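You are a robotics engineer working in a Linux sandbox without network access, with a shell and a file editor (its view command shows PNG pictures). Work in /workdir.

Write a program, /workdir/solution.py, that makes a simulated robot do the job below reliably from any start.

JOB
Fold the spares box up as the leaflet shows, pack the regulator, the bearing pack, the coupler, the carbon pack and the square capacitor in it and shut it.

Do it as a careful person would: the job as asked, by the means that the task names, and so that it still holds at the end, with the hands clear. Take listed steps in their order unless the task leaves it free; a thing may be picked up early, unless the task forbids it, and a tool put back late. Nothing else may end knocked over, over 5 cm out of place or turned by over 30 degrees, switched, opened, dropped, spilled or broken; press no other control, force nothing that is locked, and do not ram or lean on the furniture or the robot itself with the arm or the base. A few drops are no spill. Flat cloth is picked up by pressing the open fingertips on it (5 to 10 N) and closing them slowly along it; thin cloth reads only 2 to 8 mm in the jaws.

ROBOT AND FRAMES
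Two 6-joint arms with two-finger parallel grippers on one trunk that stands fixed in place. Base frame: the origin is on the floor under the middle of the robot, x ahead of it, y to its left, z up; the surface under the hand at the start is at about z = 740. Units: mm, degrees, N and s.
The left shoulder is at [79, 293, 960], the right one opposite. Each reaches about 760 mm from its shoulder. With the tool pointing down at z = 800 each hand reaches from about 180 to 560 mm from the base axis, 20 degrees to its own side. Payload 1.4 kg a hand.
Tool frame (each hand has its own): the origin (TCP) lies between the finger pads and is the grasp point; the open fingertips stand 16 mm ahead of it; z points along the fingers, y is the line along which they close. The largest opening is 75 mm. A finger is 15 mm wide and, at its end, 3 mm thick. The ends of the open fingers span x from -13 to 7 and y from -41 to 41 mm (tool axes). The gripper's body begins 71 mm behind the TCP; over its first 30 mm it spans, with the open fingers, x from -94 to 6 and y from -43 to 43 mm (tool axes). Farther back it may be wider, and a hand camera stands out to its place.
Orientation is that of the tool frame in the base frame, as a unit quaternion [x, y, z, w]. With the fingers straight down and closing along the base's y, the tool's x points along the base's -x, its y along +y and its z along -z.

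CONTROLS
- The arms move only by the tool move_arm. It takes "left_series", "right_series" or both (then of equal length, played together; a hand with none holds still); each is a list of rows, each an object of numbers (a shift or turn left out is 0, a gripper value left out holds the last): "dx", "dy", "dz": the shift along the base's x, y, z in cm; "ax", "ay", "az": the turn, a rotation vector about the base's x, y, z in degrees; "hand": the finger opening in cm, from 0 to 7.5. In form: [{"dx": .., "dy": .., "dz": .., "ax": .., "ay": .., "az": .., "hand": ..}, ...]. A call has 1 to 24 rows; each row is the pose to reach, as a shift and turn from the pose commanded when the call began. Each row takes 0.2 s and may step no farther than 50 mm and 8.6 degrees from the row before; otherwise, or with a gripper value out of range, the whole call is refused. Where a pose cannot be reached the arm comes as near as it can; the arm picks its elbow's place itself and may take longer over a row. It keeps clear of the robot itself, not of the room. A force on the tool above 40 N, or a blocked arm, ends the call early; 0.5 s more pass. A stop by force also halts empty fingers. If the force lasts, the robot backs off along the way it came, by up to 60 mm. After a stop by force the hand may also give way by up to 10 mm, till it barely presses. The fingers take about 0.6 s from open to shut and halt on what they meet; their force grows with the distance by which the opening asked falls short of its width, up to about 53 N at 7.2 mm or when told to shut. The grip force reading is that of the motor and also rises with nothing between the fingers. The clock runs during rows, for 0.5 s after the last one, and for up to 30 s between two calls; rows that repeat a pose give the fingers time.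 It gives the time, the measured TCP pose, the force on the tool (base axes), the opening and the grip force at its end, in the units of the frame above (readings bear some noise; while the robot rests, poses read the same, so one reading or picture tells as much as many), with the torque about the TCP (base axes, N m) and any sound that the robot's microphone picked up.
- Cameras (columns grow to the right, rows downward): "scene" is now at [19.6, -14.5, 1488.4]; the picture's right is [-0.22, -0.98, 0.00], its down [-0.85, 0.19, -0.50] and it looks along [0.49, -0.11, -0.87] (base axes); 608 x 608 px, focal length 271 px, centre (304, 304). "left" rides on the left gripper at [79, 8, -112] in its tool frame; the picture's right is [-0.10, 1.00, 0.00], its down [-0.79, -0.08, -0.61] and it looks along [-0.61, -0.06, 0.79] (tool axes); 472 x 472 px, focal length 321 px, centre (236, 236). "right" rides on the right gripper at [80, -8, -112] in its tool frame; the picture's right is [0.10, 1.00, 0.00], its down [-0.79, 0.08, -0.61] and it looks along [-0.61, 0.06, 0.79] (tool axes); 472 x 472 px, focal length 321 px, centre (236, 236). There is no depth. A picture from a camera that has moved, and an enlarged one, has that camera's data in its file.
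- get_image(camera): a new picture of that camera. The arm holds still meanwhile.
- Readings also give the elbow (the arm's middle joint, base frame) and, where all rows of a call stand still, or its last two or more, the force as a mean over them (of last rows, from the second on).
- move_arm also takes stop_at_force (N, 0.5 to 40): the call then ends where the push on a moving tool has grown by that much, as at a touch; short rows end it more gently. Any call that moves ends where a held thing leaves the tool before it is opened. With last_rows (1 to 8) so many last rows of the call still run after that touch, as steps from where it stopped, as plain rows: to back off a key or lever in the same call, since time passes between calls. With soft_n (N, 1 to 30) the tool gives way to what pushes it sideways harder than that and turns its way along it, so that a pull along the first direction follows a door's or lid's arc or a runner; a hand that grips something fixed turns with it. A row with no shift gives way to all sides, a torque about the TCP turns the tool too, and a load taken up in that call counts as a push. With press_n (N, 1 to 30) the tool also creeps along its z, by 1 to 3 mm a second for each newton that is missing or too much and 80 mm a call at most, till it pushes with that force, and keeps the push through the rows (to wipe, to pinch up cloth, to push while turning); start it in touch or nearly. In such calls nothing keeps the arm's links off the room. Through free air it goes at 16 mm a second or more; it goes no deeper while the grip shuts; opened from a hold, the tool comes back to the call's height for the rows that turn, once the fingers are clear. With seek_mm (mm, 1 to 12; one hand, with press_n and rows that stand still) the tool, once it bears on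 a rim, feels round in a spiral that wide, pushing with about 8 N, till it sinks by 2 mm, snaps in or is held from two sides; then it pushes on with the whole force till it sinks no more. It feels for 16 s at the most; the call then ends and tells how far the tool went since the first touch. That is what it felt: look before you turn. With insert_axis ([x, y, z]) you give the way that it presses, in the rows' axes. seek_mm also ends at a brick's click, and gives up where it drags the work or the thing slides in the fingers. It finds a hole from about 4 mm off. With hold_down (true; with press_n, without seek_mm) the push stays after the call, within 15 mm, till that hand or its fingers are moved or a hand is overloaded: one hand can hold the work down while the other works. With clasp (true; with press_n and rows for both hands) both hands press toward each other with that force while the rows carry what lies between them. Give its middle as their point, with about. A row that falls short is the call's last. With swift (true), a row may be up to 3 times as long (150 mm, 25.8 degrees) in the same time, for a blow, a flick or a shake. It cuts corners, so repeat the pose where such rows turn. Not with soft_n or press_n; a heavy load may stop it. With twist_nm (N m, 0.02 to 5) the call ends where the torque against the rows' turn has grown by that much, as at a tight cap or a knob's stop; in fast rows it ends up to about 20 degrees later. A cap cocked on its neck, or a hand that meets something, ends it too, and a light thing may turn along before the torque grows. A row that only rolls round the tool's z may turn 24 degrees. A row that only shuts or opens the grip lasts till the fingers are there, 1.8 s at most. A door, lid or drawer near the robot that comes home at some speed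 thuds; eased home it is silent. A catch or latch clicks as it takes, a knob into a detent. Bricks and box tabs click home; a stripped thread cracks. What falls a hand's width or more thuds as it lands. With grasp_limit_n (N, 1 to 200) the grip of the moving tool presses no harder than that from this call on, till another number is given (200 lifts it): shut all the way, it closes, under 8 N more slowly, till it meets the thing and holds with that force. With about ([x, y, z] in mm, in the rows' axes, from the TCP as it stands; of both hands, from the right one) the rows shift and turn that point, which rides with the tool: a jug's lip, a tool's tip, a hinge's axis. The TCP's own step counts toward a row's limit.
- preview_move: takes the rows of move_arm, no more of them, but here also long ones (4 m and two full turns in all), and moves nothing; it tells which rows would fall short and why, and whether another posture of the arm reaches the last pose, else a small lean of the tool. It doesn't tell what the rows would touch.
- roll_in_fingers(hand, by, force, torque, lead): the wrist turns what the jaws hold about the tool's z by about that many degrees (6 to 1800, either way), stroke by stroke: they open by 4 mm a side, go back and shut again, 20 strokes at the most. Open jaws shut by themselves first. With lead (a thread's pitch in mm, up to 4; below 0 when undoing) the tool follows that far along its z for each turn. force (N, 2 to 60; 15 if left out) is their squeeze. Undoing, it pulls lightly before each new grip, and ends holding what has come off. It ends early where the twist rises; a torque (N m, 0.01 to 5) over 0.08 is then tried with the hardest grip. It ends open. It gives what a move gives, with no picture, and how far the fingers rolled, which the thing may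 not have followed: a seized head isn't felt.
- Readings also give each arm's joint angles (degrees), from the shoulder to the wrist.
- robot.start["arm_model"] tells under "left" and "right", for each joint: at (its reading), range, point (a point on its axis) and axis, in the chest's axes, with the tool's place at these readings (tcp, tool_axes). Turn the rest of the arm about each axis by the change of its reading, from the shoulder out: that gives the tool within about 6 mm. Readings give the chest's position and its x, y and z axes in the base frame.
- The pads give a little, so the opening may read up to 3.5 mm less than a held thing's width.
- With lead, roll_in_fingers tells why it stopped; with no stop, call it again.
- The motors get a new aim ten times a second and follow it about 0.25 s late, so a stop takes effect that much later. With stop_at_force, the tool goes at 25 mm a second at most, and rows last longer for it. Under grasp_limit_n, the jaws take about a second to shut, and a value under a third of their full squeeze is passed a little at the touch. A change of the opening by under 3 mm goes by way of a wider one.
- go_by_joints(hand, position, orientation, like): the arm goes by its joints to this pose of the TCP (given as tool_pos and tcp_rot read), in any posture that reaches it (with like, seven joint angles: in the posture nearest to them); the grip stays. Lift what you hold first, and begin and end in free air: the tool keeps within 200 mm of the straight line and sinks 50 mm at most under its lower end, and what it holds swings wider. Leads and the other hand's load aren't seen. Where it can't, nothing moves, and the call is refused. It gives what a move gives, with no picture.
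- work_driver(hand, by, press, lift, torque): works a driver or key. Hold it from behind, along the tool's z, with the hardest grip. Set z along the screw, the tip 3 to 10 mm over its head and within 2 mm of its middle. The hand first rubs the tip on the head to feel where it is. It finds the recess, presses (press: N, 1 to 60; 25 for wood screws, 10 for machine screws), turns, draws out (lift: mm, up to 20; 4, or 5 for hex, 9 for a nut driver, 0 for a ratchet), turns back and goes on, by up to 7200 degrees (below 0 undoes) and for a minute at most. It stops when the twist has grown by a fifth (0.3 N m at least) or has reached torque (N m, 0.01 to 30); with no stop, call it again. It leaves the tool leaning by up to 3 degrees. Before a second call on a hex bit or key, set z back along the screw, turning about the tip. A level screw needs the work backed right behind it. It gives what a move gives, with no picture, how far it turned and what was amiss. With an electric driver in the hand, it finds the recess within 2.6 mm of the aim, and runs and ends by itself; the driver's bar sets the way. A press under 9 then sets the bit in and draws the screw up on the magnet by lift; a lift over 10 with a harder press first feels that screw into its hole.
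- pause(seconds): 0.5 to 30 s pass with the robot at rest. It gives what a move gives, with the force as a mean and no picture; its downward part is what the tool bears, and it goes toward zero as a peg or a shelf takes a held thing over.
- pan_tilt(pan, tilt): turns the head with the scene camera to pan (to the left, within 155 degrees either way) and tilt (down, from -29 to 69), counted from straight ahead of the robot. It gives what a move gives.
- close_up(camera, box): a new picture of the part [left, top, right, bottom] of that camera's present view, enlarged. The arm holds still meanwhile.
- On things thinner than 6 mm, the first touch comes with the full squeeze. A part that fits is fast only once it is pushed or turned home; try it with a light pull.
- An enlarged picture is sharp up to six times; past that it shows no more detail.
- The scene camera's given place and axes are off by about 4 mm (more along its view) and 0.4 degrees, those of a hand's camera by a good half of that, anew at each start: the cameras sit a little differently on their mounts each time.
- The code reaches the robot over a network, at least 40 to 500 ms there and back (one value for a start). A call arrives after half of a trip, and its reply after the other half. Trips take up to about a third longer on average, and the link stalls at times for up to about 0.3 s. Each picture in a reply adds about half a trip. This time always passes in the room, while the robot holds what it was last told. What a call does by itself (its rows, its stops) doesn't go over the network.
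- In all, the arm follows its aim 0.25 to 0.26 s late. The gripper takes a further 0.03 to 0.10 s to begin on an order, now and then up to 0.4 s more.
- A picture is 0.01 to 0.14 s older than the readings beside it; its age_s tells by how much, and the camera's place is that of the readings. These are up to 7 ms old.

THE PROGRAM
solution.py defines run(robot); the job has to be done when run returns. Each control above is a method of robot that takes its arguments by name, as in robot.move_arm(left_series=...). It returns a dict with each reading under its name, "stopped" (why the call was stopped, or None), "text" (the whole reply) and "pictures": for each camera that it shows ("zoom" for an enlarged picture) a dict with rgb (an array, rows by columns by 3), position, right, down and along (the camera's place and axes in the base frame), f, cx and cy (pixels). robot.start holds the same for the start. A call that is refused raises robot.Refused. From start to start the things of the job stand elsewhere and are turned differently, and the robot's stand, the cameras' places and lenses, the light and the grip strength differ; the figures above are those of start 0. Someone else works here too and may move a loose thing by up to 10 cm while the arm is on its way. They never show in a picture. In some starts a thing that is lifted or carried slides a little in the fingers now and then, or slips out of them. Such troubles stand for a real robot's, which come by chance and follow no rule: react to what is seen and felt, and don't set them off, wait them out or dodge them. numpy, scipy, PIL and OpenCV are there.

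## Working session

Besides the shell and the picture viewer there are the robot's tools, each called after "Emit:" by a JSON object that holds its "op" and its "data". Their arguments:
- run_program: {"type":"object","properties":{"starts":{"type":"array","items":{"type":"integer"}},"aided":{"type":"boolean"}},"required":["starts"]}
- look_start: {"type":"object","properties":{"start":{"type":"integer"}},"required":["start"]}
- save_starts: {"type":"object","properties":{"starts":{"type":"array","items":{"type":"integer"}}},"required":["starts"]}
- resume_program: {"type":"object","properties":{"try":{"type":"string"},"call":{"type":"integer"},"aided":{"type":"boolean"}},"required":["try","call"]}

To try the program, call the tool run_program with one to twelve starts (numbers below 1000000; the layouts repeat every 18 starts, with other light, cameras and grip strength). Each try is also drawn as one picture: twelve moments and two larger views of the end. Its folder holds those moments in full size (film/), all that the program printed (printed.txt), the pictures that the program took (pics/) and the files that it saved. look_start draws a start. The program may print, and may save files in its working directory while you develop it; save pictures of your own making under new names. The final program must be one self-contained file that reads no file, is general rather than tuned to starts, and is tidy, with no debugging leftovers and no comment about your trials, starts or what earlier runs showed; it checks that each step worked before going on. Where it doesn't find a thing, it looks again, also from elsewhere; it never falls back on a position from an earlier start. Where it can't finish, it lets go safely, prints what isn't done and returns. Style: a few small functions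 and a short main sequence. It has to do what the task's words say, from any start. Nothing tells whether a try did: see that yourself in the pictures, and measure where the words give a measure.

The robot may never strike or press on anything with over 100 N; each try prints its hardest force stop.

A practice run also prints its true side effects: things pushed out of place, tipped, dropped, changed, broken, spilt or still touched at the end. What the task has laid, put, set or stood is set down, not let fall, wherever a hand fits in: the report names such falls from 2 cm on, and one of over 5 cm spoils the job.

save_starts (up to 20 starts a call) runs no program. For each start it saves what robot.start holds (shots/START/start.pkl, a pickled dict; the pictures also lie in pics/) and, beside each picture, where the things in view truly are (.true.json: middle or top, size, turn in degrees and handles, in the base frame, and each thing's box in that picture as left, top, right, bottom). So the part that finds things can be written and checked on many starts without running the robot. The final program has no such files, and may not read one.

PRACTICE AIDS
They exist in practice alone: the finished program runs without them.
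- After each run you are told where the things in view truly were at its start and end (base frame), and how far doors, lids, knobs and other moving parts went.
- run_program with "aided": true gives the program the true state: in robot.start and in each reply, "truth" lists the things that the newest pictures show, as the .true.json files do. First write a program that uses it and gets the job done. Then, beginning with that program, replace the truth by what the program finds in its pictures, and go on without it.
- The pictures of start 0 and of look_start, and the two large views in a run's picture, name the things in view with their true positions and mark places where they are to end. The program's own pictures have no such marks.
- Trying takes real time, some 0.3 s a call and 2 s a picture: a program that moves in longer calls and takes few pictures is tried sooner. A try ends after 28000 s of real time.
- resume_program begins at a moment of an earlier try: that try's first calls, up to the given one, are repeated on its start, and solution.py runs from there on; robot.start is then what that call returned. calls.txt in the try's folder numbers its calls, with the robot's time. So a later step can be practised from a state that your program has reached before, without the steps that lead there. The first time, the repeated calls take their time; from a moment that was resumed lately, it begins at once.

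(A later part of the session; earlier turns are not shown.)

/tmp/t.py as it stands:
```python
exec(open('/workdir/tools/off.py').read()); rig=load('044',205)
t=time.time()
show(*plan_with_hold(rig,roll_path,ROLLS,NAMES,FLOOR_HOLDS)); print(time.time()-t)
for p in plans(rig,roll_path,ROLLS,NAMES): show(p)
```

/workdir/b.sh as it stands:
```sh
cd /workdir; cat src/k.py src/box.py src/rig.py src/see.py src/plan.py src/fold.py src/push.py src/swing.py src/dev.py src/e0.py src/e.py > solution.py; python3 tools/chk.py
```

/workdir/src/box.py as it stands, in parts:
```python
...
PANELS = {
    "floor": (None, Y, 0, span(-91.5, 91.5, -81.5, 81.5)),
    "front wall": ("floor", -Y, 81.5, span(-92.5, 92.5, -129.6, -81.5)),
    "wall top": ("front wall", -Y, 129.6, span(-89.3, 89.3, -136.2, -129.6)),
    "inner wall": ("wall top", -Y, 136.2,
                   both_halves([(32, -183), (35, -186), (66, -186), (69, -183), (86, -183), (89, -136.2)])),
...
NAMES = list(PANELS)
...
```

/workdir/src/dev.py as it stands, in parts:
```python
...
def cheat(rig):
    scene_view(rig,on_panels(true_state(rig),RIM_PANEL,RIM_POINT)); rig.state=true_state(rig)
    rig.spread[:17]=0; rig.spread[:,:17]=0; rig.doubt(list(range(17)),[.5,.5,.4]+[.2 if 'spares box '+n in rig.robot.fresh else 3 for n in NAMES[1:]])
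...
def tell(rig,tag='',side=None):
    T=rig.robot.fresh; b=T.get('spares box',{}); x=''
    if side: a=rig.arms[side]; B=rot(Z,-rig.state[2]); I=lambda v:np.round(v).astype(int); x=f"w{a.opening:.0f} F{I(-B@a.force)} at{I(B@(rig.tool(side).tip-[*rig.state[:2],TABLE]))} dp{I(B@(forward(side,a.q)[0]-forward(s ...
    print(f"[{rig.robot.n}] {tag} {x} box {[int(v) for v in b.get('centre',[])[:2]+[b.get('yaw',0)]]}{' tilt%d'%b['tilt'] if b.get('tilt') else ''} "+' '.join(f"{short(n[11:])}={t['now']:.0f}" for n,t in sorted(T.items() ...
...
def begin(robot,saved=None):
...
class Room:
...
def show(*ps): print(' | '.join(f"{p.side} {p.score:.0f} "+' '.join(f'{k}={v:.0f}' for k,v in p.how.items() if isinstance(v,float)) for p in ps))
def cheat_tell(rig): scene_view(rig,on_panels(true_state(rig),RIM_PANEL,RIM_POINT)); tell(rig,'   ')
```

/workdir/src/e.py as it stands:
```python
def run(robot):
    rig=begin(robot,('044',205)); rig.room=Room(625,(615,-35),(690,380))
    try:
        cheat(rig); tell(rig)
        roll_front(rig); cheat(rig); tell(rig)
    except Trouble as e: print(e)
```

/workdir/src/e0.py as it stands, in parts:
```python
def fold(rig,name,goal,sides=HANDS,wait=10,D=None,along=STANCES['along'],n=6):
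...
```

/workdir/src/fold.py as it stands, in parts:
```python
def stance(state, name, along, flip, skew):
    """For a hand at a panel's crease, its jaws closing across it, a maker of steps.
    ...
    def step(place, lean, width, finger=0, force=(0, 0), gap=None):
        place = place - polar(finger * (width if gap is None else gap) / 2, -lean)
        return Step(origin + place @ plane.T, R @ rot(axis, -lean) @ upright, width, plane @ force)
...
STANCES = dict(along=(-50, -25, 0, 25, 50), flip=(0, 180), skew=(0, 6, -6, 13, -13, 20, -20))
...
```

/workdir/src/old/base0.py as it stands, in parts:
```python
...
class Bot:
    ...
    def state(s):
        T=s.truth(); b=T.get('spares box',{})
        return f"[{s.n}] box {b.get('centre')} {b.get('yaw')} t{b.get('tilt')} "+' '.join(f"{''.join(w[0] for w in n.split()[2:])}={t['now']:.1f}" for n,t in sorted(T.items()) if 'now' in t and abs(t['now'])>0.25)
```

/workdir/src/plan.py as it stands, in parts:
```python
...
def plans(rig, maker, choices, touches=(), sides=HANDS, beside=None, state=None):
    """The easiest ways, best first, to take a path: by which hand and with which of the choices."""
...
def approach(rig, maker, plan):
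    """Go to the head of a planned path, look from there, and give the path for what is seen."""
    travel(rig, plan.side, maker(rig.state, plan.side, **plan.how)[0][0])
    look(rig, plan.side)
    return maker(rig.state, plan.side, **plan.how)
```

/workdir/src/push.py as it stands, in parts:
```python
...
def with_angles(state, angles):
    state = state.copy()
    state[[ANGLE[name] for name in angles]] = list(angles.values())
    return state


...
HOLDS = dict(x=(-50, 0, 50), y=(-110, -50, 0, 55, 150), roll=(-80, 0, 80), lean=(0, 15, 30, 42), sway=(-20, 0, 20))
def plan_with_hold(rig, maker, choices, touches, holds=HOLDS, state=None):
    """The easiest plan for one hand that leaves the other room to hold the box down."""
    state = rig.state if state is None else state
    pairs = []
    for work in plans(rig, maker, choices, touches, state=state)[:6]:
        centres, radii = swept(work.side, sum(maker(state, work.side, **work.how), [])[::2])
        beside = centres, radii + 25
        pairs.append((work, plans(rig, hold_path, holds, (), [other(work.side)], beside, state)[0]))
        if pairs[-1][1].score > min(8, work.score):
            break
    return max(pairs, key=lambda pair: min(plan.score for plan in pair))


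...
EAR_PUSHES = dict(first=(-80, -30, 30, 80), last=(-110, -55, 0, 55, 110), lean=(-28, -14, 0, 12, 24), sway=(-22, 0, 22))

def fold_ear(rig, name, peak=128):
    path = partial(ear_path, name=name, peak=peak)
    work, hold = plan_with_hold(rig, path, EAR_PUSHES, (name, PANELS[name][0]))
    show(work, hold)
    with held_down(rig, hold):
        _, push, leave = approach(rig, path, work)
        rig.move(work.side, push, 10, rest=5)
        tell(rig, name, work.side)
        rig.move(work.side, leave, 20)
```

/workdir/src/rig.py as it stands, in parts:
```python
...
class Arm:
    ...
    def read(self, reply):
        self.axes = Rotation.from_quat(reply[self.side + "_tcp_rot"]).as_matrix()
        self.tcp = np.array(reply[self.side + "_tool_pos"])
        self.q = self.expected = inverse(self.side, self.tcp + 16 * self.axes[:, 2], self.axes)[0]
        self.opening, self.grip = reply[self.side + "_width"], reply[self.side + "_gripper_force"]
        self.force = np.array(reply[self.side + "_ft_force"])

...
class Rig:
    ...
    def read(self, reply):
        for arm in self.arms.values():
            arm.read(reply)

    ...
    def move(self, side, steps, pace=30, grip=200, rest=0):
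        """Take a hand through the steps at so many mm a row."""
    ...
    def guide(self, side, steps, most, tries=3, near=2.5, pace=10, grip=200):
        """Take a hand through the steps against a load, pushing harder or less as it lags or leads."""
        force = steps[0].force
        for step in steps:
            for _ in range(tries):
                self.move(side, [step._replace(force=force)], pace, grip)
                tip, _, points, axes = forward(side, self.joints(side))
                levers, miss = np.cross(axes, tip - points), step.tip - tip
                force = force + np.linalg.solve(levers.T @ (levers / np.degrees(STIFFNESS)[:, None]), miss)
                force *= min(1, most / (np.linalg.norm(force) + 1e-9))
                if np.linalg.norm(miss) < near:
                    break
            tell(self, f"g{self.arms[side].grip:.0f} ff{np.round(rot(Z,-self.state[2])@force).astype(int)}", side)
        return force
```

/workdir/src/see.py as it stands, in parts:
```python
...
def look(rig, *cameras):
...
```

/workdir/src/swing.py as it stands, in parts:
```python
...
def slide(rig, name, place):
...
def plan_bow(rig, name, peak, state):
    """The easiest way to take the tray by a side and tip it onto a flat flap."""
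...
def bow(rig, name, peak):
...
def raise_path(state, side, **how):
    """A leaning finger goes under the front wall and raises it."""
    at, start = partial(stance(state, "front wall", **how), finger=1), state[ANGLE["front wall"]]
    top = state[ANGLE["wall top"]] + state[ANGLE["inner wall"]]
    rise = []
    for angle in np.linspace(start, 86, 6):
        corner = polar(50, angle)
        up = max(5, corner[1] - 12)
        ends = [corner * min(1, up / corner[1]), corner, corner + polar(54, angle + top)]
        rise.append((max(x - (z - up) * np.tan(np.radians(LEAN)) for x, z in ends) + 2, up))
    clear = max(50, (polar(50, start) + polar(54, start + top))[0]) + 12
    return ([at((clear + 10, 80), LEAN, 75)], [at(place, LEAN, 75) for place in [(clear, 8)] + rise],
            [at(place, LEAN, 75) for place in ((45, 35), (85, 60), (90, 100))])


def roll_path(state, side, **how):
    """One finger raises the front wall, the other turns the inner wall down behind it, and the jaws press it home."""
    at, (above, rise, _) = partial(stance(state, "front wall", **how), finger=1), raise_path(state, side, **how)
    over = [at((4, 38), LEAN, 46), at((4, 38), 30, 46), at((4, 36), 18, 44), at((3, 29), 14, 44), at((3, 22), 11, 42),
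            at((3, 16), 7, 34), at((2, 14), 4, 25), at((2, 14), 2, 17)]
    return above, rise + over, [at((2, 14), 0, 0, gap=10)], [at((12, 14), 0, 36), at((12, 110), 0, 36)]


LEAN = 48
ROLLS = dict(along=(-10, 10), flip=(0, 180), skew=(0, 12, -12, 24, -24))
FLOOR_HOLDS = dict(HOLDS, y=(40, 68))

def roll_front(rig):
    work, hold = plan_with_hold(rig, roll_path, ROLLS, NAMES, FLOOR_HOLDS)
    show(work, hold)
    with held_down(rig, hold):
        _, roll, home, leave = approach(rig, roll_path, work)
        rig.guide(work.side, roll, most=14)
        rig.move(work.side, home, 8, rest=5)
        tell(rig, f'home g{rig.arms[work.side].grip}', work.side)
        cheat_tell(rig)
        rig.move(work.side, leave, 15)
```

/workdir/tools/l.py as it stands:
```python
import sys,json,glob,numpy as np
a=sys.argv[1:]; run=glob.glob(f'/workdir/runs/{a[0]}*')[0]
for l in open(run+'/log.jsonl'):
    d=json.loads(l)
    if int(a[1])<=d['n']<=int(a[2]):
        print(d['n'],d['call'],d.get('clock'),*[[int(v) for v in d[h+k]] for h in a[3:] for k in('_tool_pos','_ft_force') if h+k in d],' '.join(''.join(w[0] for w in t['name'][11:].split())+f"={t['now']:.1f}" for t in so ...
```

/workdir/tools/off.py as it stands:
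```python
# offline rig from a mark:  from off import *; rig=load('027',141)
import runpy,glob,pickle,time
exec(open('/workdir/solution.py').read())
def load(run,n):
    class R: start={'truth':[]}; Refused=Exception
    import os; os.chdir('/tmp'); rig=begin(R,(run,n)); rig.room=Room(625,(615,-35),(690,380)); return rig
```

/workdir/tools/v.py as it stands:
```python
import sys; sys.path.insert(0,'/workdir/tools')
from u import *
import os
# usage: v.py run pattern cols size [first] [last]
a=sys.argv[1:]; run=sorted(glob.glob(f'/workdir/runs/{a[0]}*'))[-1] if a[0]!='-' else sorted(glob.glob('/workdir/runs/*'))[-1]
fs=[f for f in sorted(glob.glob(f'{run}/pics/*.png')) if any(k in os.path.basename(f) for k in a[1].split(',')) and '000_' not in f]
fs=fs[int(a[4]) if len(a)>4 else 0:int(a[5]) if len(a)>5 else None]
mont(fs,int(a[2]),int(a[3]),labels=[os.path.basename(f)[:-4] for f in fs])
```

```bash
cd /workdir && python3 - <<'E'
s=open('/workdir/src/push.py').read()
s=s.replace("sum(maker(state, work.side, **work.how), [])[::2])\n        beside","sum(maker(state, work.side, **work.how)[:2], []))\n        beside")
open('/workdir/src/push.py','w').write(s)
s=open('/workdir/src/swing.py').read()
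s=s.replace("return above, rise + over, [","return above, rise + over[:3], over[3:], [").replace("y=(40, 68))","y=(-10, 15))")
s=s[:s.index("        _, roll, home, leave")]+'''        _, rise, over, home, leave = approach(rig, roll_path, work)
        force = rig.guide(work.side, rise, most=14)
    rig.guide(work.side, [step._replace(force=force) for step in over], most=16)
    rig.move(work.side, home, 8, rest=5)
    tell(rig, f'home g{rig.arms[work.side].grip}', work.side)
    cheat_tell(rig)
    rig.move(work.side, leave, 15)
'''
open('/workdir/src/swing.py','w').write(s)
E
sh b.sh; python3 /tmp/t.py | head -1
```

```text
left 10 along=-10 flip=0 skew=-24 | right 12 x=0 y=15 roll=-80 lean=30 sway=0
```

Emit:
{"op": "resume_program", "data": {"try": "044_start12", "call": 205, "aided": true}}

```text
start 12: the program ran to its end; ended at 703 s after 53 calls; force stops 0; side effects: none; picture: runs/048_start12/film.png
truly, at the start (base frame, mm): spares box middle [421.0, -156.0, 741.0], turned 153.0 degrees; regulator middle [669.0, -109.0, 756.0], turned -48.0 degrees; spares box inside top [420.0, -157.0, 743.0], turned 153.0 degrees; bearing pack middle [592.0, 174.0, 749.0], turned 11.0 degrees; coupler middle [712.0, -67.0, 750.0], turned 134.0 degrees; carbon pack middle [556.0, 54.0, 750.0], turned 9.0 degrees; square capacitor middle [629.0, 18.0, 757.0], turned -178.0 degrees; spares box back wall middle [373.0, -250.0, 741.0], turned to -0.0 degrees (shut 90.0, open 0.0); spares box left back ear middle [476.0, -302.0, 741.0], turned to 0.0 degrees (shut 90.0, open 0.0); spares box lid middle [327.0, -339.0, 741.0], turned to 0.0 degrees (shut 90.0, open 0.0); spares box right back ear middle [270.0, -197.0, 741.0], turned to 0.0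 degrees (shut 90.0, open 0.0); spares box left side middle [524.0, -209.0, 741.0], turned to 0.0 degrees (shut 90.0, open 0.0); spares box right side middle [318.0, -103.0, 741.0], turned to 0.0 degrees (shut 90.0, open 0.0); spares box left lid wing middle [419.0, -390.0, 741.0], turned to 0.0 degrees (shut 90.0, open 0.0); spares box right lid wing middle [232.0, -294.0, 741.0], turned to 0.0 degrees (shut 90.0, open 0.0); spares box front wall middle [469.0, -62.0, 741.0], turned to -0.0 degrees (shut 90.0, open 0.0)
truly, at the end (base frame, mm): spares box middle [389.0, -147.0, 741.0], turned 153.0 degrees; regulator middle [669.0, -109.0, 756.0], turned -48.0 degrees; spares box inside top [388.0, -149.0, 743.0], turned 153.0 degrees; coupler middle [712.0, -67.0, 750.0], turned 134.0 degrees; carbon pack middle [570.0, 69.0, 750.0], turned -7.0 degrees; square capacitor middle [629.0, 18.0, 757.0], turned -178.0 degrees; spares box inner wall middle [435.0, -57.0, 803.0], turned to 1.5 degrees (shut 90.0, open 0.0); spares box wall top middle [441.0, -47.0, 779.0], turned to 69.9 degrees (shut 90.0, open 0.0); spares box right front ear middle [368.0, -43.0, 769.0], turned to 80.2 degrees (shut 90.0, open 0.0); spares box front wall middle [434.0, -60.0, 759.0], turned to 45.6 degrees (shut 90.0, open 0.0); spares box right side middle [305.0, -104.0, 765.0], turned to 83.0 degrees (shut 90.0, open 0.0); spares box right back ear middle [287.0, -194.0, 768.0], turned to 69.3 degrees (shut 90.0, open 0.0); spares box left side middle [472.0, -191.0, 766.0], turned to 84.0 degrees (shut 90.0, open 0.0); spares box left front ear middle [485.0, -104.0, 768.0], turned to 81.1 degrees (shut 90.0, open 0.0); spares box left back ear middle [409.0, -257.0, 768.0],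 turned to 68.5 degrees (shut 90.0, open 0.0); spares box back wall middle [340.0, -241.0, 742.0], turned to 0.0 degrees (shut 90.0, open 0.0)
truly, parts that move: spares box back wall turns from 90 (shut) to 0 (open) degrees: -0 at the start, -0.2 to 0.1 on the way, 0 at the end; spares box left back ear turns from 90 (shut) to 0 (open) degrees: 0 at the start, 0 to 68.6 on the way, 68.5 at the end; spares box lid turns from 90 (shut) to 0 (open) degrees: 0 at the start, 0 to 0 on the way, 0 at the end; spares box right back ear turns from 90 (shut) to 0 (open) degrees: 0 at the start, 0 to 69.4 on the way, 69.3 at the end; spares box left side turns from 90 (shut) to 0 (open) degrees: 0 at the start, 0 to 90.5 on the way, 84 at the end; spares box right side turns from 90 (shut) to 0 (open) degrees: 0 at the start, 0 to 90.5 on the way, 83 at the end; spares box left lid wing turns from 90 (shut) to 0 (open) degrees: 0 at the start, 0 to 0 on the way, 0 at the end; spares box right lid wing turns from 90 (shut) to 0 (open) degrees: 0 at the start, 0 to 0 on the way, 0 at the end
[206]   box [391, -127, 149] fw=10 iw=1 lbe=69 lfe=74 ls=76 rbe=69 rfe=73 rs=76 wt=69
left 10 along=-10 flip=0 skew=-24 | right 12 x=0 y=15 roll=-80 lean=30 sway=0
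[213] g0 ff[0 0 0] w75 F[ 2  1 -4] at[  11 -127   39] dp[ 1  0 -1] box [394, -124, 149] 
[216] g0 ff[ 1 -1  2] w75 F[2 0 6] at[  12 -103   34] dp[ 2  1 -3] box [394, -124, 149] fw=12
[219] g0 ff[0 1 2] w75 F[9 4 6] at[  8 -91  40] dp[-1 -1 -1] box [394, -125, 149] fw=27
[220] g0 ff[1 1 3] w75 F[11  5  7] at[  9 -84  50] dp[-1 -1 -2] box [394, -125, 149] fw=42
[223] g0 ff[3 1 7] w75 F[ 9  4 10] at[ 11 -81  57] dp[ 1 -2 -4] box [394, -125, 149] fw=51 lfe=76 rfe=76 rs=75
[226] g0 ff[1 3 5] w75 F[13  5  7] at[ 10 -70  70] dp[0 1 3] box [393, -125, 149] fw=76 lfe=88 rfe=89 wt=64
[229] g0 ff[ 0  2 -2] w75 F[-1  1 -7] at[  6 -52  88] dp[-4  9 18] box [393, -125, 149] fw=88 iw=0 lfe=102 rfe=102 rs=78 wt=61
[232] g0 ff[ 1  0 -7] w45 F[ -3  -1 -11] at[  6 -67  67] dp[-4  3  8] box [393, -125, 149] fw=69 iw=4 lfe=88 rfe=88 rs=90 wt=100
[235] g0 ff[  0  -1 -13] w45 F[  2   0 -18] at[  7 -62  61] dp[-3  4  8] box [393, -125, 149] 
[238] g0 ff[ -2   0 -14] w45 F[  2  -2 -23] at[  7 -60  56] dp[-3  4 10] box [393, -125, 149] 
[242] g0 ff[ -5   1 -15] w45 F[-13   1 -25] at[  6 -59  55] dp[-4  4 17] box [394, -125, 149] ls=90
[245] g0 ff[  0   0 -16] w42 F[  1  -1 -24] at[-12 -59  50] dp[-22   5  20] box [411, -138, 148] fw=68 iw=5
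[248] g0 ff[  0   0 -16] w34 F[ -1  -1 -26] at[-11 -62  47] dp[-21   5  25] box [411, -139, 148] 
[251] g0 ff[  0   0 -16] w24 F[ -8   2 -25] at[-10 -66  43] dp[-20   5  24] box [411, -139, 148] iw=9 wt=98
[254] g2 ff[  0  -1 -16] w18 F[ -5   0 -25] at[-11 -68  42] dp[-21   7  24] box [411, -139, 148] iw=12 wt=96
[255] home g39.9 w0 F[-9  2 -9] at[-19 -66  54] dp[-29  12  36] box [412, -140, 148] iw=10 wt=97
[256]      box [412, -140, 148] 
[258]   box [389, -147, 153] fw=46 iw=2 lfe=81 ls=84 rfe=80 rs=83 wt=70
```

```bash
cd /workdir && python3 - <<'E'
s=open('/workdir/src/swing.py').read()
s=s.replace("up = max(5, corner[1] - 12)","up = max(5, corner[1] * 0.66)").replace("at((4, 38), LEAN, 46), at((4, 38), 30, 46), at((4, 36), 18, 44), at((3, 29), 14, 44)","at((4, 34), LEAN, 48), at((4, 34), 34, 48), at((4, 33), 22, 46), at((3, 28), 15, 44)")
open('/workdir/src/swing.py','w').write(s)
s=open('/workdir/src/rig.py').read()
s=s.replace("                force *= min(1, most","                force[2] = min(force[2], 2)\n                force *= min(1, most")
open('/workdir/src/rig.py','w').write(s)
E
sed -i "s/'044',205/'048',257/" src/e.py; sh b.sh; tail -3 runs/048*/calls.txt
```

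```text
256 700.0 s close_up
257 702.8 s move_arm
258 703.1 s close_up
```

Emit:
{"op": "resume_program", "data": {"try": "048_start12", "call": 257, "aided": true}}

```text
start 12: the program ran to its end; ended at 774 s after 52 calls; force stops 0; side effects: none; picture: runs/049_start12/film.png
truly, at the start (base frame, mm): spares box middle [421.0, -156.0, 741.0], turned 153.0 degrees; regulator middle [669.0, -109.0, 756.0], turned -48.0 degrees; spares box inside top [420.0, -157.0, 743.0], turned 153.0 degrees; bearing pack middle [592.0, 174.0, 749.0], turned 11.0 degrees; coupler middle [712.0, -67.0, 750.0], turned 134.0 degrees; carbon pack middle [556.0, 54.0, 750.0], turned 9.0 degrees; square capacitor middle [629.0, 18.0, 757.0], turned -178.0 degrees; spares box back wall middle [373.0, -250.0, 741.0], turned to -0.0 degrees (shut 90.0, open 0.0); spares box left back ear middle [476.0, -302.0, 741.0], turned to 0.0 degrees (shut 90.0, open 0.0); spares box lid middle [327.0, -339.0, 741.0], turned to 0.0 degrees (shut 90.0, open 0.0); spares box right back ear middle [270.0, -197.0, 741.0], turned to 0.0 degrees (shut 90.0, open 0.0); spares box left side middle [524.0, -209.0, 741.0], turned to 0.0 degrees (shut 90.0, open 0.0); spares box right side middle [318.0, -103.0, 741.0], turned to 0.0 degrees (shut 90.0, open 0.0); spares box left lid wing middle [419.0, -390.0, 741.0], turned to 0.0 degrees (shut 90.0, open 0.0); spares box right lid wing middle [232.0, -294.0, 741.0], turned to 0.0 degrees (shut 90.0, open 0.0); spares box front wall middle [469.0, -62.0, 741.0], turned to -0.0 degrees (shut 90.0, open 0.0)
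truly, at the end (base frame, mm): spares box middle [387.0, -150.0, 741.0], turned 152.0 degrees; regulator middle [669.0, -109.0, 756.0], turned -48.0 degrees; spares box inside top [386.0, -151.0, 743.0], turned 152.0 degrees; coupler middle [712.0, -67.0, 750.0], turned 134.0 degrees; square capacitor middle [629.0, 18.0, 757.0], turned -178.0 degrees; spares box inner wall middle [426.0, -74.0, 792.0], turned to 40.7 degrees (shut 90.0, open 0.0); spares box wall top middle [438.0, -53.0, 782.0], turned to 69.3 degrees (shut 90.0, open 0.0); spares box right front ear middle [367.0, -47.0, 768.0], turned to 83.1 degrees (shut 90.0, open 0.0); spares box front wall middle [432.0, -64.0, 761.0], turned to 52.0 degrees (shut 90.0, open 0.0); spares box right side middle [304.0, -106.0, 766.0], turned to 84.5 degrees (shut 90.0, open 0.0); spares box left side middle [470.0, -193.0, 766.0], turned to 84.5 degrees (shut 90.0, open 0.0); spares box right back ear middle [285.0, -195.0, 768.0], turned to 69.2 degrees (shut 90.0, open 0.0); spares box left back ear middle [407.0, -260.0, 768.0], turned to 68.4 degrees (shut 90.0, open 0.0); spares box left front ear middle [482.0, -108.0, 768.0], turned to 83.1 degrees (shut 90.0, open 0.0); spares box back wall middle [338.0, -243.0, 742.0], turned to 0.1 degrees (shut 90.0, open 0.0); spares box lid middle [291.0, -332.0, 742.0], turned to -0.1 degrees (shut 90.0, open 0.0)
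truly, parts that move: spares box back wall turns from 90 (shut) to 0 (open) degrees: -0 at the start, -0.2 to 0.1 on the way, 0.1 at the end; spares box left back ear turns from 90 (shut) to 0 (open) degrees: 0 at the start, 0 to 68.5 on the way, 68.4 at the end; spares box lid turns from 90 (shut) to 0 (open) degrees: 0 at the start, -0.1 to 0 on the way, -0.1 at the end; spares box right back ear turns from 90 (shut) to 0 (open) degrees: 0 at the start, 0 to 69.4 on the way, 69.2 at the end; spares box left side turns from 90 (shut) to 0 (open) degrees: 0 at the start, 0 to 90.5 on the way, 84.5 at the end; spares box right side turns from 90 (shut) to 0 (open) degrees: 0 at the start, 0 to 90.5 on the way, 84.5 at the end; spares box left lid wing turns from 90 (shut) to 0 (open) degrees: 0 at the start, 0 to 0 on the way, 0 at the end; spares box right lid wing turns from 90 (shut) to 0 (open) degrees: 0 at the start, 0 to 0 on the way, 0 at the end
[258]   box [389, -147, 153] fw=46 iw=2 lbe=68 lfe=81 ls=84 rbe=69 rfe=80 rs=83 wt=70
left 10 along=-10 flip=0 skew=-24 | right 14 x=0 y=15 roll=-80 lean=30 sway=0
[266] g0 ff[0 0 0] w75 F[ 2  1 -4] at[   9 -119   40] dp[-1  0  0] box [391, -146, 153] fw=37 lfe=78 rfe=77
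[269] g0 ff[ 1 -2  2] w75 F[-1  0  6] at[ 12 -82  50] dp[ 2 -1 -5] box [391, -146, 153] fw=44 lfe=79 rfe=78 rs=81
[272] g0 ff[ 2 -1  2] w75 F[0 1 7] at[ 11 -81  53] dp[ 1 -3 -6] box [391, -146, 153] fw=48 rfe=79
[275] g0 ff[1 1 2] w75 F[5 2 6] at[ 11 -77  57] dp[ 1 -3 -4] box [391, -147, 153] fw=58 lfe=82 rfe=81 rs=79
[278] g0 ff[1 2 2] w75 F[2 3 5] at[ 12 -71  60] dp[ 2 -1 -3] box [391, -147, 153] fw=71 lfe=85 rfe=84 rs=78
[281] g0 ff[0 3 2] w75 F[3 5 5] at[ 12 -67  61] dp[ 2 -1 -3] box [391, -147, 153] fw=77 lfe=87 rfe=89 wt=66
[284] g0 ff[0 5 2] w75 F[-2  7  6] at[ 11 -62  62] dp[ 1 -1 -2] box [390, -147, 153] fw=86 lfe=97 rfe=98 wt=62
[287] g0 ff[1 3 0] w48 F[ 1  2 -5] at[  7 -67  62] dp[-3  2  6] box [390, -148, 153] fw=93 iw=0 lfe=105 rfe=106 rs=79 wt=58
[290] g0 ff[ 0  3 -2] w48 F[10  1  2] at[ 11 -63  52] dp[1 2 1] box [390, -148, 153] iw=4 lfe=108 rfe=108 rs=82 wt=66
[293] g0 ff[-2  2 -5] w48 F[ 0  3 -9] at[ 10 -61  49] dp[0 3 3] box [390, -148, 153] fw=92 iw=7 lfe=109 rfe=109 rs=85 wt=74
[297] g2 ff[ 1 -1 -1] w44 F[10 -5  0] at[ 11 -65  37] dp[ 1 -1  0] box [386, -152, 153] fw=90 iw=8 lfe=90 ls=90 rfe=90 rs=90 wt=98
[300] g1 ff[-1 -1 -5] w44 F[ 0  0 -9] at[ 11 -63  30] dp[1 0 0] box [386, -150, 153] iw=18 wt=99
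[301] g2 ff[-1 -1 -5] w37 F[-9  4 -6] at[  8 -67  22] dp[-2  0  0] box [389, -148, 153] iw=36
[302] g5 ff[ 0 -1 -4] w28 F[-13   4  -7] at[  8 -70  19] dp[-2  1  0] box [388, -150, 153] iw=53 wt=98
[305] g32 ff[ 1 -2 -2] w21 F[1 0 3] at[  9 -74  19] dp[-1  1  1] box [388, -147, 153] tilt1 fw=89 iw=66 wt=94
[306] home g39.9 w18 F[-6  3 -3] at[  8 -73  22] dp[-2  5  5] box [388, -149, 152] tilt2 iw=80 wt=85
[307]      box [388, -149, 152] tilt2 
[309]   box [387, -150, 152] fw=52 iw=41 lfe=83 ls=84 rfe=83 rs=84 wt=69
```

```bash
cd /workdir
cat > src/e.py <<'E'
def run(robot):
    rig=begin(robot,('049',302)); rig.room=Room(625,(615,-35),(690,380)); h='left'
    try:
        at=partial(stance(rig.state,'front wall',-10,0,-24),finger=1); F=(0,-5)
        def go(st,g,tag=''):
            rig.move(h,[st],5,grip=g,rest=3); tell(rig,f'{tag} g{rig.arms[h].grip:.0f}',h)
        go(at((8,17),-10,29,force=F),30,'lean')
        for w in (24,20,16,12,4): go(at((8,17),-10,w,force=F),30,w)
        for l in (-5,0,4): go(at((2-.6*l,16),l,0,force=F,gap=10),30,f'l{l}')
        go(at((2,15),0,0,force=F,gap=10),8,'soft')
        go(at((4,15),-4,0,force=F,gap=10),8,'soft')
        rig.move(h,[at((12, 14), 0, 36), at((12, 110), 0, 36)],15)
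        cheat(rig); tell(rig); look(rig,h)
    except Trouble as e: print(e)
E
sh b.sh
```

```text
(no output)
```

Emit:
{"op": "resume_program", "data": {"try": "049_start12", "call": 302, "aided": true}}

```text
start 12: the program ran to its end; ended at 789 s after 14 calls; force stops 0; side effects: none; picture: runs/050_start12/film.png
truly, at the start (base frame, mm): spares box middle [421.0, -156.0, 741.0], turned 153.0 degrees; regulator middle [669.0, -109.0, 756.0], turned -48.0 degrees; spares box inside top [420.0, -157.0, 743.0], turned 153.0 degrees; bearing pack middle [592.0, 174.0, 749.0], turned 11.0 degrees; coupler middle [712.0, -67.0, 750.0], turned 134.0 degrees; carbon pack middle [556.0, 54.0, 750.0], turned 9.0 degrees; square capacitor middle [629.0, 18.0, 757.0], turned -178.0 degrees; spares box back wall middle [373.0, -250.0, 741.0], turned to -0.0 degrees (shut 90.0, open 0.0); spares box left back ear middle [476.0, -302.0, 741.0], turned to 0.0 degrees (shut 90.0, open 0.0); spares box lid middle [327.0, -339.0, 741.0], turned to 0.0 degrees (shut 90.0, open 0.0); spares box right back ear middle [270.0, -197.0, 741.0], turned to 0.0 degrees (shut 90.0, open 0.0); spares box left side middle [524.0, -209.0, 741.0], turned to 0.0 degrees (shut 90.0, open 0.0); spares box right side middle [318.0, -103.0, 741.0], turned to 0.0 degrees (shut 90.0, open 0.0); spares box left lid wing middle [419.0, -390.0, 741.0], turned to 0.0 degrees (shut 90.0, open 0.0); spares box right lid wing middle [232.0, -294.0, 741.0], turned to 0.0 degrees (shut 90.0, open 0.0); spares box front wall middle [469.0, -62.0, 741.0], turned to -0.0 degrees (shut 90.0, open 0.0)
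truly, at the end (base frame, mm): spares box middle [381.0, -144.0, 741.0], turned 153.0 degrees; regulator middle [669.0, -109.0, 756.0], turned -48.0 degrees; spares box inside top [380.0, -146.0, 743.0], turned 153.0 degrees; coupler middle [712.0, -67.0, 750.0], turned 134.0 degrees; carbon pack middle [570.0, 69.0, 750.0], turned -7.0 degrees; square capacitor middle [629.0, 18.0, 757.0], turned -178.0 degrees; spares box wall top middle [417.0, -75.0, 790.0], turned to 80.4 degrees (shut 90.0, open 0.0); spares box inner wall middle [416.0, -78.0, 767.0], turned to 98.6 degrees (shut 90.0, open 0.0); spares box front wall middle [419.0, -72.0, 766.0], turned to 89.5 degrees (shut 90.0, open 0.0); spares box left side middle [463.0, -187.0, 766.0], turned to 89.8 degrees (shut 90.0, open 0.0); spares box left back ear middle [400.0, -253.0, 766.0], turned to 68.3 degrees (shut 90.0, open 0.0); spares box right side middle [300.0, -102.0, 766.0], turned to 89.9 degrees (shut 90.0, open 0.0); spares box right back ear middle [282.0, -192.0, 766.0], turned to 69.1 degrees (shut 90.0, open 0.0); spares box back wall middle [333.0, -238.0, 741.0], turned to 0.0 degrees (shut 90.0, open 0.0); spares box lid middle [286.0, -328.0, 741.0], turned to -0.0 degrees (shut 90.0, open 0.0); spares box left lid wing middle [379.0, -379.0, 742.0], turned to 0.4 degrees (shut 90.0, open 0.0)
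truly, parts that move: spares box back wall turns from 90 (shut) to 0 (open) degrees: -0 at the start, -1.3 to 2 on the way, 0 at the end; spares box left back ear turns from 90 (shut) to 0 (open) degrees: 0 at the start, 0 to 68.5 on the way, 68.3 at the end; spares box lid turns from 90 (shut) to 0 (open) degrees: 0 at the start, -0.4 to 0.1 on the way, -0 at the end; spares box right back ear turns from 90 (shut) to 0 (open) degrees: 0 at the start, 0 to 69.3 on the way, 69.1 at the end; spares box left side turns from 90 (shut) to 0 (open) degrees: 0 at the start, 0 to 90.2 on the way, 89.8 at the end; spares box right side turns from 90 (shut) to 0 (open) degrees: 0 at the start, 0 to 90.4 on the way, 89.9 at the end; spares box left lid wing turns from 90 (shut) to 0 (open) degrees: 0 at the start, 0 to 0.4 on the way, 0.4 at the end; spares box right lid wing turns from 90 (shut) to 0 (open) degrees: 0 at the start, 0 to 0 on the way, 0 at the end
[303] lean g16 w31 F[-11   7  -5] at[ 10 -72  13] dp[ 0  3 -5] box [387, -147, 152] fw=90 iw=60 lbe=68 ls=90 rbe=69 rfe=90 rs=90 wt=97
[304] 24 g18 w26 F[10 -3 -2] at[ 10 -73  17] dp[ 0  5 -1] box [387, -148, 152] tilt1 bw=1 iw=73 wt=87
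[305] 20 g18 w23 F[12 -5 -4] at[  9 -74  19] dp[-1  5  0] box [386, -149, 152] tilt1 iw=86 rfe=92 wt=79
[306] 16 g16 w18 F[ 8 -4 -3] at[  9 -77  20] dp[-1  5  1] box [386, -149, 152] tilt2 bw=2 iw=97 wt=72
[307] 12 g11 w13 F[ 7 -4 -3] at[ 10 -79  19] dp[ 0  5 -1] box [385, -150, 152] tilt2 iw=108 rfe=90 wt=69
[308] 4 g27 w10 F[ 8 -4 -3] at[  9 -80  19] dp[-1  8 -1] box [384, -150, 152] tilt2 iw=110
[309] l-5 g27 w9 F[13 -5 -1] at[ 10 -78  14] dp[ 0  4 -5] box [384, -150, 152] bw=0
[310] l0 g27 w9 F[12 -7 -1] at[ 10 -78  14] dp[ 0  1 -6] box [384, -150, 152] 
[311] l4 g27 w9 F[12 -4  0] at[ 11 -79  14] dp[ 1 -2 -6] box [384, -149, 152] tilt3 bw=-1
[312] soft g9 w9 F[-12   5  -5] at[ 17 -79  12] dp[ 7 -1 -7] box [381, -144, 153] bw=-0 iw=102 wt=78
  SOUND 313 heard click, click
[313] soft g10 w10 F[-12   6  -5] at[ 17 -80  12] dp[ 7  1 -6] box [381, -144, 153] iw=100 wt=80
[315]   box [381, -144, 153] fw=90 iw=99
```

```bash
cd /workdir
python3 - <<'E'
s=open('/workdir/src/swing.py').read()
a=s.index("    over = [at((4, 34)"); b=s.index("LEAN = 48")
s=s[:a]+'''    rise += [at((4, 34), LEAN, 48), at((4, 34), 34, 48), at((4, 33), 22, 46)]
    over = [at((3, 28), 15, 44), at((3, 22), 11, 42), at((3, 16), 7, 34), at((2, 14), 2, 27)]
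    home = [at((x, 16), lean, width, force=(0, -5), gap=max(width, 10))
            for x, lean, width in ((8, -10, 29), (8, -10, 22), (8, -10, 16), (8, -10, 10), (8, -10, 0), (2, 0, 0), (6, -7, 0))]
    return above, rise, over, home, [at((12, 14), 0, 36), at((12, 110), 0, 36)]


'''+s[b:]
open('/workdir/src/swing.py','w').write(s)
E
sh b.sh; cat > /tmp/t.py <<'E'
exec(open('/workdir/tools/off.py').read()); rig=load('050',314)
rig.state[:3]=381,-144,153; rig.state=with_angles(rig.state,{'front wall':90,'wall top':85,'inner wall':95,'left side':90,'right side':90,'left front ear':90,'right front ear':90})
for n in ('left back ear','right back ear'): show(*plan_with_hold(rig,partial(ear_path,name=n,peak=155),EAR_PUSHES,(n,PANELS[n][0])))
show(plan_bow(rig,'back wall',55,rig.state)[0])
s=with_angles(rig.state,{'back wall':15,'left back ear':88,'right back ear':88})
for n in ('left lid wing','right lid wing','tuck flap'): show(plans(rig,partial(snap_path,name=n,depth=41,peak=170),STANCES,NAMES[4:7]+[n],state=s)[0])
E
python3 /tmp/t.py
```

```text
right 15 first=-30 last=110 lean=0 sway=0 | left 11 x=50 y=-110 roll=80 lean=30 sway=0
right 14 first=80 last=55 lean=-14 sway=0 | left 11 x=50 y=-110 roll=80 lean=30 sway=0
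right 20 along=0 flip=180 skew=0
right 16 along=-50 flip=180 skew=0
right -50 along=50 flip=0 skew=0
right -6 along=-25 flip=180 skew=-13
```

```bash
cd /workdir && python3 - <<'E'
s=open('/workdir/src/push.py').read()
s=s.replace("def fold_ear(rig, name, peak=128):","def fold_ear(rig, name, peak=155, holds=HOLDS):").replace("(name, PANELS[name][0]))\n    show","(name, PANELS[name][0]), holds)\n    show").replace("push, 10, rest=5)","push, 10, rest=12)")
open('/workdir/src/push.py','w').write(s)
E
cat > src/e.py <<'E'
def run(robot):
    rig=begin(robot,('050',314)); rig.room=Room(625,(615,-35),(690,380)); h='left'
    try:
        cheat(rig); tell(rig)
        for n in ('left back ear','right back ear'): fold_ear(rig,n,155,dict(HOLDS,y=(-45,0))); cheat(rig); tell(rig)
        slide(rig,'left side',(410,-70,170)); cheat(rig); tell(rig)
        bow(rig,'back wall',55); cheat(rig); tell(rig)
        fold(rig,'left lid wing',95,n=3)
    except Trouble as e: print(e)
E
sh b.sh
```

```text
(no output)
```

Emit:
{"op": "resume_program", "data": {"try": "050_start12", "call": 314, "aided": true}}

```text
start 12: the program ran to its end; ended at 1035 s after 79 calls; force stops 0; side effects: none; picture: runs/051_start12/film.png
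truly, at the start (base frame, mm): spares box middle [421.0, -156.0, 741.0], turned 153.0 degrees; regulator middle [669.0, -109.0, 756.0], turned -48.0 degrees; spares box inside top [420.0, -157.0, 743.0], turned 153.0 degrees; bearing pack middle [592.0, 174.0, 749.0], turned 11.0 degrees; coupler middle [712.0, -67.0, 750.0], turned 134.0 degrees; carbon pack middle [556.0, 54.0, 750.0], turned 9.0 degrees; square capacitor middle [629.0, 18.0, 757.0], turned -178.0 degrees; spares box back wall middle [373.0, -250.0, 741.0], turned to -0.0 degrees (shut 90.0, open 0.0); spares box left back ear middle [476.0, -302.0, 741.0], turned to 0.0 degrees (shut 90.0, open 0.0); spares box lid middle [327.0, -339.0, 741.0], turned to 0.0 degrees (shut 90.0, open 0.0); spares box right back ear middle [270.0, -197.0, 741.0], turned to 0.0 degrees (shut 90.0, open 0.0); spares box left side middle [524.0, -209.0, 741.0], turned to 0.0 degrees (shut 90.0, open 0.0); spares box right side middle [318.0, -103.0, 741.0], turned to 0.0 degrees (shut 90.0, open 0.0); spares box left lid wing middle [419.0, -390.0, 741.0], turned to 0.0 degrees (shut 90.0, open 0.0); spares box right lid wing middle [232.0, -294.0, 741.0], turned to 0.0 degrees (shut 90.0, open 0.0); spares box front wall middle [469.0, -62.0, 741.0], turned to -0.0 degrees (shut 90.0, open 0.0)
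truly, at the end (base frame, mm): spares box middle [432.0, -53.0, 742.0], turned 164.0 degrees; regulator middle [669.0, -109.0, 756.0], turned -48.0 degrees; spares box inside top [432.0, -55.0, 744.0], turned 164.0 degrees; bearing pack middle [592.0, 174.0, 749.0], turned 11.0 degrees; coupler middle [712.0, -67.0, 750.0], turned 134.0 degrees; carbon pack middle [570.0, 69.0, 750.0], turned -7.0 degrees; square capacitor middle [629.0, 18.0, 757.0], turned -178.0 degrees; spares box left lid wing middle [477.0, -284.0, 743.0], turned to 0.8 degrees (shut 90.0, open 0.0); spares box left back ear middle [473.0, -153.0, 767.0], turned to 74.4 degrees (shut 90.0, open 0.0); spares box lid middle [376.0, -252.0, 743.0], turned to 2.9 degrees (shut 90.0, open 0.0); spares box back wall middle [404.0, -155.0, 742.0], turned to -2.2 degrees (shut 90.0, open 0.0); spares box lid flap middle [350.0, -344.0, 745.0], turned to 0.8 degrees (shut 90.0, open 0.0); spares box left side middle [521.0, -78.0, 766.0], turned to 88.7 degrees (shut 90.0, open 0.0); spares box right back ear middle [350.0, -111.0, 766.0], turned to 90.7 degrees (shut 90.0, open 0.0); spares box right lid wing middle [274.0, -226.0, 743.0], turned to 0.9 degrees (shut 90.0, open 0.0); leaflet middle [619.0, -464.0, 873.0], turned -150.0 degrees
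truly, parts that move: spares box back wall turns from 90 (shut) to 0 (open) degrees: -0 at the start, -2.2 to 14.7 on the way, -2.2 at the end; spares box left back ear turns from 90 (shut) to 0 (open) degrees: 0 at the start, 0 to 157 on the way, 74.4 at the end; spares box lid turns from 90 (shut) to 0 (open) degrees: 0 at the start, -0.4 to 3.2 on the way, 2.9 at the end; spares box right back ear turns from 90 (shut) to 0 (open) degrees: 0 at the start, 0 to 160.2 on the way, 90.7 at the end; spares box left side turns from 90 (shut) to 0 (open) degrees: 0 at the start, 0 to 91.6 on the way, 88.7 at the end; spares box right side turns from 90 (shut) to 0 (open) degrees: 0 at the start, 0 to 91.6 on the way, 91.5 at the end; spares box left lid wing turns from 90 (shut) to 0 (open) degrees: 0 at the start, 0 to 1.4 on the way, 0.8 at the end; spares box right lid wing turns from 90 (shut) to 0 (open) degrees: 0 at the start, 0 to 0.9 on the way, 0.9 at the end
[315]   box [381, -144, 153] fw=90 iw=99 lbe=68 ls=90 rbe=69 rfe=90 rs=90 wt=80
right 14 first=-80 last=110 lean=0 sway=0 | left -17 x=50 y=0 roll=-80 lean=15 sway=0
[323] left back ear w0 F[-6 -4 -3] at[-53  14  17] dp[-11  -5   4] box [381, -144, 153] lbe=157
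[326]   box [381, -144, 153] lbe=71 ls=92 rs=89
right 9 first=80 last=0 lean=12 sway=22 | left 3 x=0 y=-45 roll=0 lean=15 sway=0
[335] right back ear w0 F[-3 -2 -2] at[68 36 15] dp[ 3 -2  2] box [380, -144, 153] rbe=160
[338]   box [381, -144, 153] rbe=91
right 8 along=55 flip=180 skew=10
[346]   box [410, -71, 169] ls=90
right 20 along=0 flip=0 skew=0
[352] tipped w2 F[ 5  4 -1] at[91 57 73] dp[ 0  7 -5] box [401, -124, 168] tilt33 bw=15 lbe=74 ls=88
[353]      box [401, -124, 168] tilt33 
[355]   box [423, -57, 168] bw=-2 rs=92
right 11 along=-25 flip=0 skew=6
miss 3.6 miss 3.0 miss 2.8 miss 2.6 [364] cmdw 55 g0 w55 F[ -4  -3 -10] at[-105  193   11] dp[-14  -2  17] box [423, -57, 168] l=3
[365] cmdw 50 g0 w52 F[  9   1 -10] at[-104  195    5] dp[-9  0  1] box [423, -57, 168] l=2
[366] cmdw 46 g0 w47 F[  8   1 -14] at[-96 196   6] dp[-4  1 -3] box [423, -57, 168] 
[367] cmdw 29 g0 w28 F[  3   0 -14] at[-77 199   9] dp[ 1  4 -4] box [419, -59, 167] 
[370]       box [427, -56, 167] 
right 11 along=-25 flip=0 skew=6
miss 2.3 miss 1.7 [376] cmdw 55 g0 w55 F[  6  -1 -10] at[-104  193    9] dp[-14  -1  16] box [427, -56, 167] 
[377] cmdw 50 g0 w52 F[ 9  0 -9] at[-101  195    2] dp[-8  2 -1] box [427, -56, 167] 
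[378] cmdw 46 g0 w48 F[  9   1 -14] at[-95 197   4] dp[-4  3 -4] box [427, -56, 167] 
[379] cmdw 29 g0 w28 F[  1  -2 -16] at[-75 199   9] dp[ 2  5 -5] box [422, -58, 166] 
[382]       box [430, -55, 166] 
right 13 along=-25 flip=0 skew=6
miss 1.1 [387] cmdw 55 g0 w58 F[11  0 -2] at[-102  193   11] dp[-12  -1  18] box [430, -55, 166] 
[388] cmdw 50 g0 w52 F[ 8  0 -9] at[-101  195    3] dp[-8  1 -1] box [430, -55, 165] llw=1
[389] cmdw 46 g0 w48 F[  8   2 -13] at[-95 196   5] dp[-5  3 -4] box [430, -55, 165] 
[390] cmdw 29 g0 w28 F[  2  -1 -15] at[-75 199  10] dp[ 2  6 -4] box [425, -56, 165] 
[393]       box [432, -53, 164]
```

```bash
cd /workdir && python3 tools/l.py 051 323 326 | cut -c1-120; python3 tools/l.py 051 351 355 right| cut -c1-170; ls runs/051*/pics/*.png | xargs -n1 basename | tail -22 | tr '\n' ' '; python3 tools/v.py 051 zoom 4 400 -9 -1
```

```text
323 move_arm 818.3 fw=89.5 iw=98.6 lbe=156.7 ls=89.7 rbe=69.1 rfe=89.6 rs=89.6 wt=80.4
324 move_arm 821.1 fw=89.5 iw=98.5 lbe=71.2 ls=91.6 rbe=69.1 rfe=89.6 rs=89.6 wt=80.5
325 move_arm 823.9 fw=89.5 iw=98.5 lbe=71.3 ls=91.6 rbe=69.1 rfe=89.6 rs=89.0 wt=80.5
326 close_up None fw=89.5 iw=98.5 lbe=71.3 ls=91.6 rbe=69.1 rfe=89.6 rs=89.0 wt=80.5
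351 move_arm 902.9 [309, -121, 820] [4, 2, 0] bw=14.5 fw=89.5 iw=98.5 lbe=73.5 ls=88.4 rbe=90.8 rfe=89.6 rs=89.5 wt=80.6
352 move_arm 906.9 [308, -121, 820] [5, 3, 1] bw=14.7 fw=89.5 iw=98.5 lbe=74.2 ls=88.5 rbe=90.8 rfe=89.6 rs=89.5 wt=80.6
353 close_up None bw=14.7 fw=89.5 iw=98.5 lbe=74.3 ls=88.5 rbe=90.8 rfe=89.6 rs=89.5 wt=80.6
354 move_arm 911.6 [320, -50, 833] [1, 0, -4] bw=-1.8 fw=89.5 iw=98.5 lbe=74.4 ls=88.6 rbe=90.7 rfe=89.6 rs=91.6 wt=80.6
355 close_up None bw=-1.8 fw=89.5 iw=98.5 lbe=74.4 ls=88.6 rbe=90.7 rfe=89.6 rs=91.6 wt=80.6
377_zoom.png 384_right.png 389_zoom.png 396_right.png 402_zoom.png 406_right.png 410_zoom.png 413_right.png 418_zoom.png 420_zoom.png 424_right.png 436_zoom.png 439_right.png 448_zoom.png 451_right.png 460_zoom.png 
```

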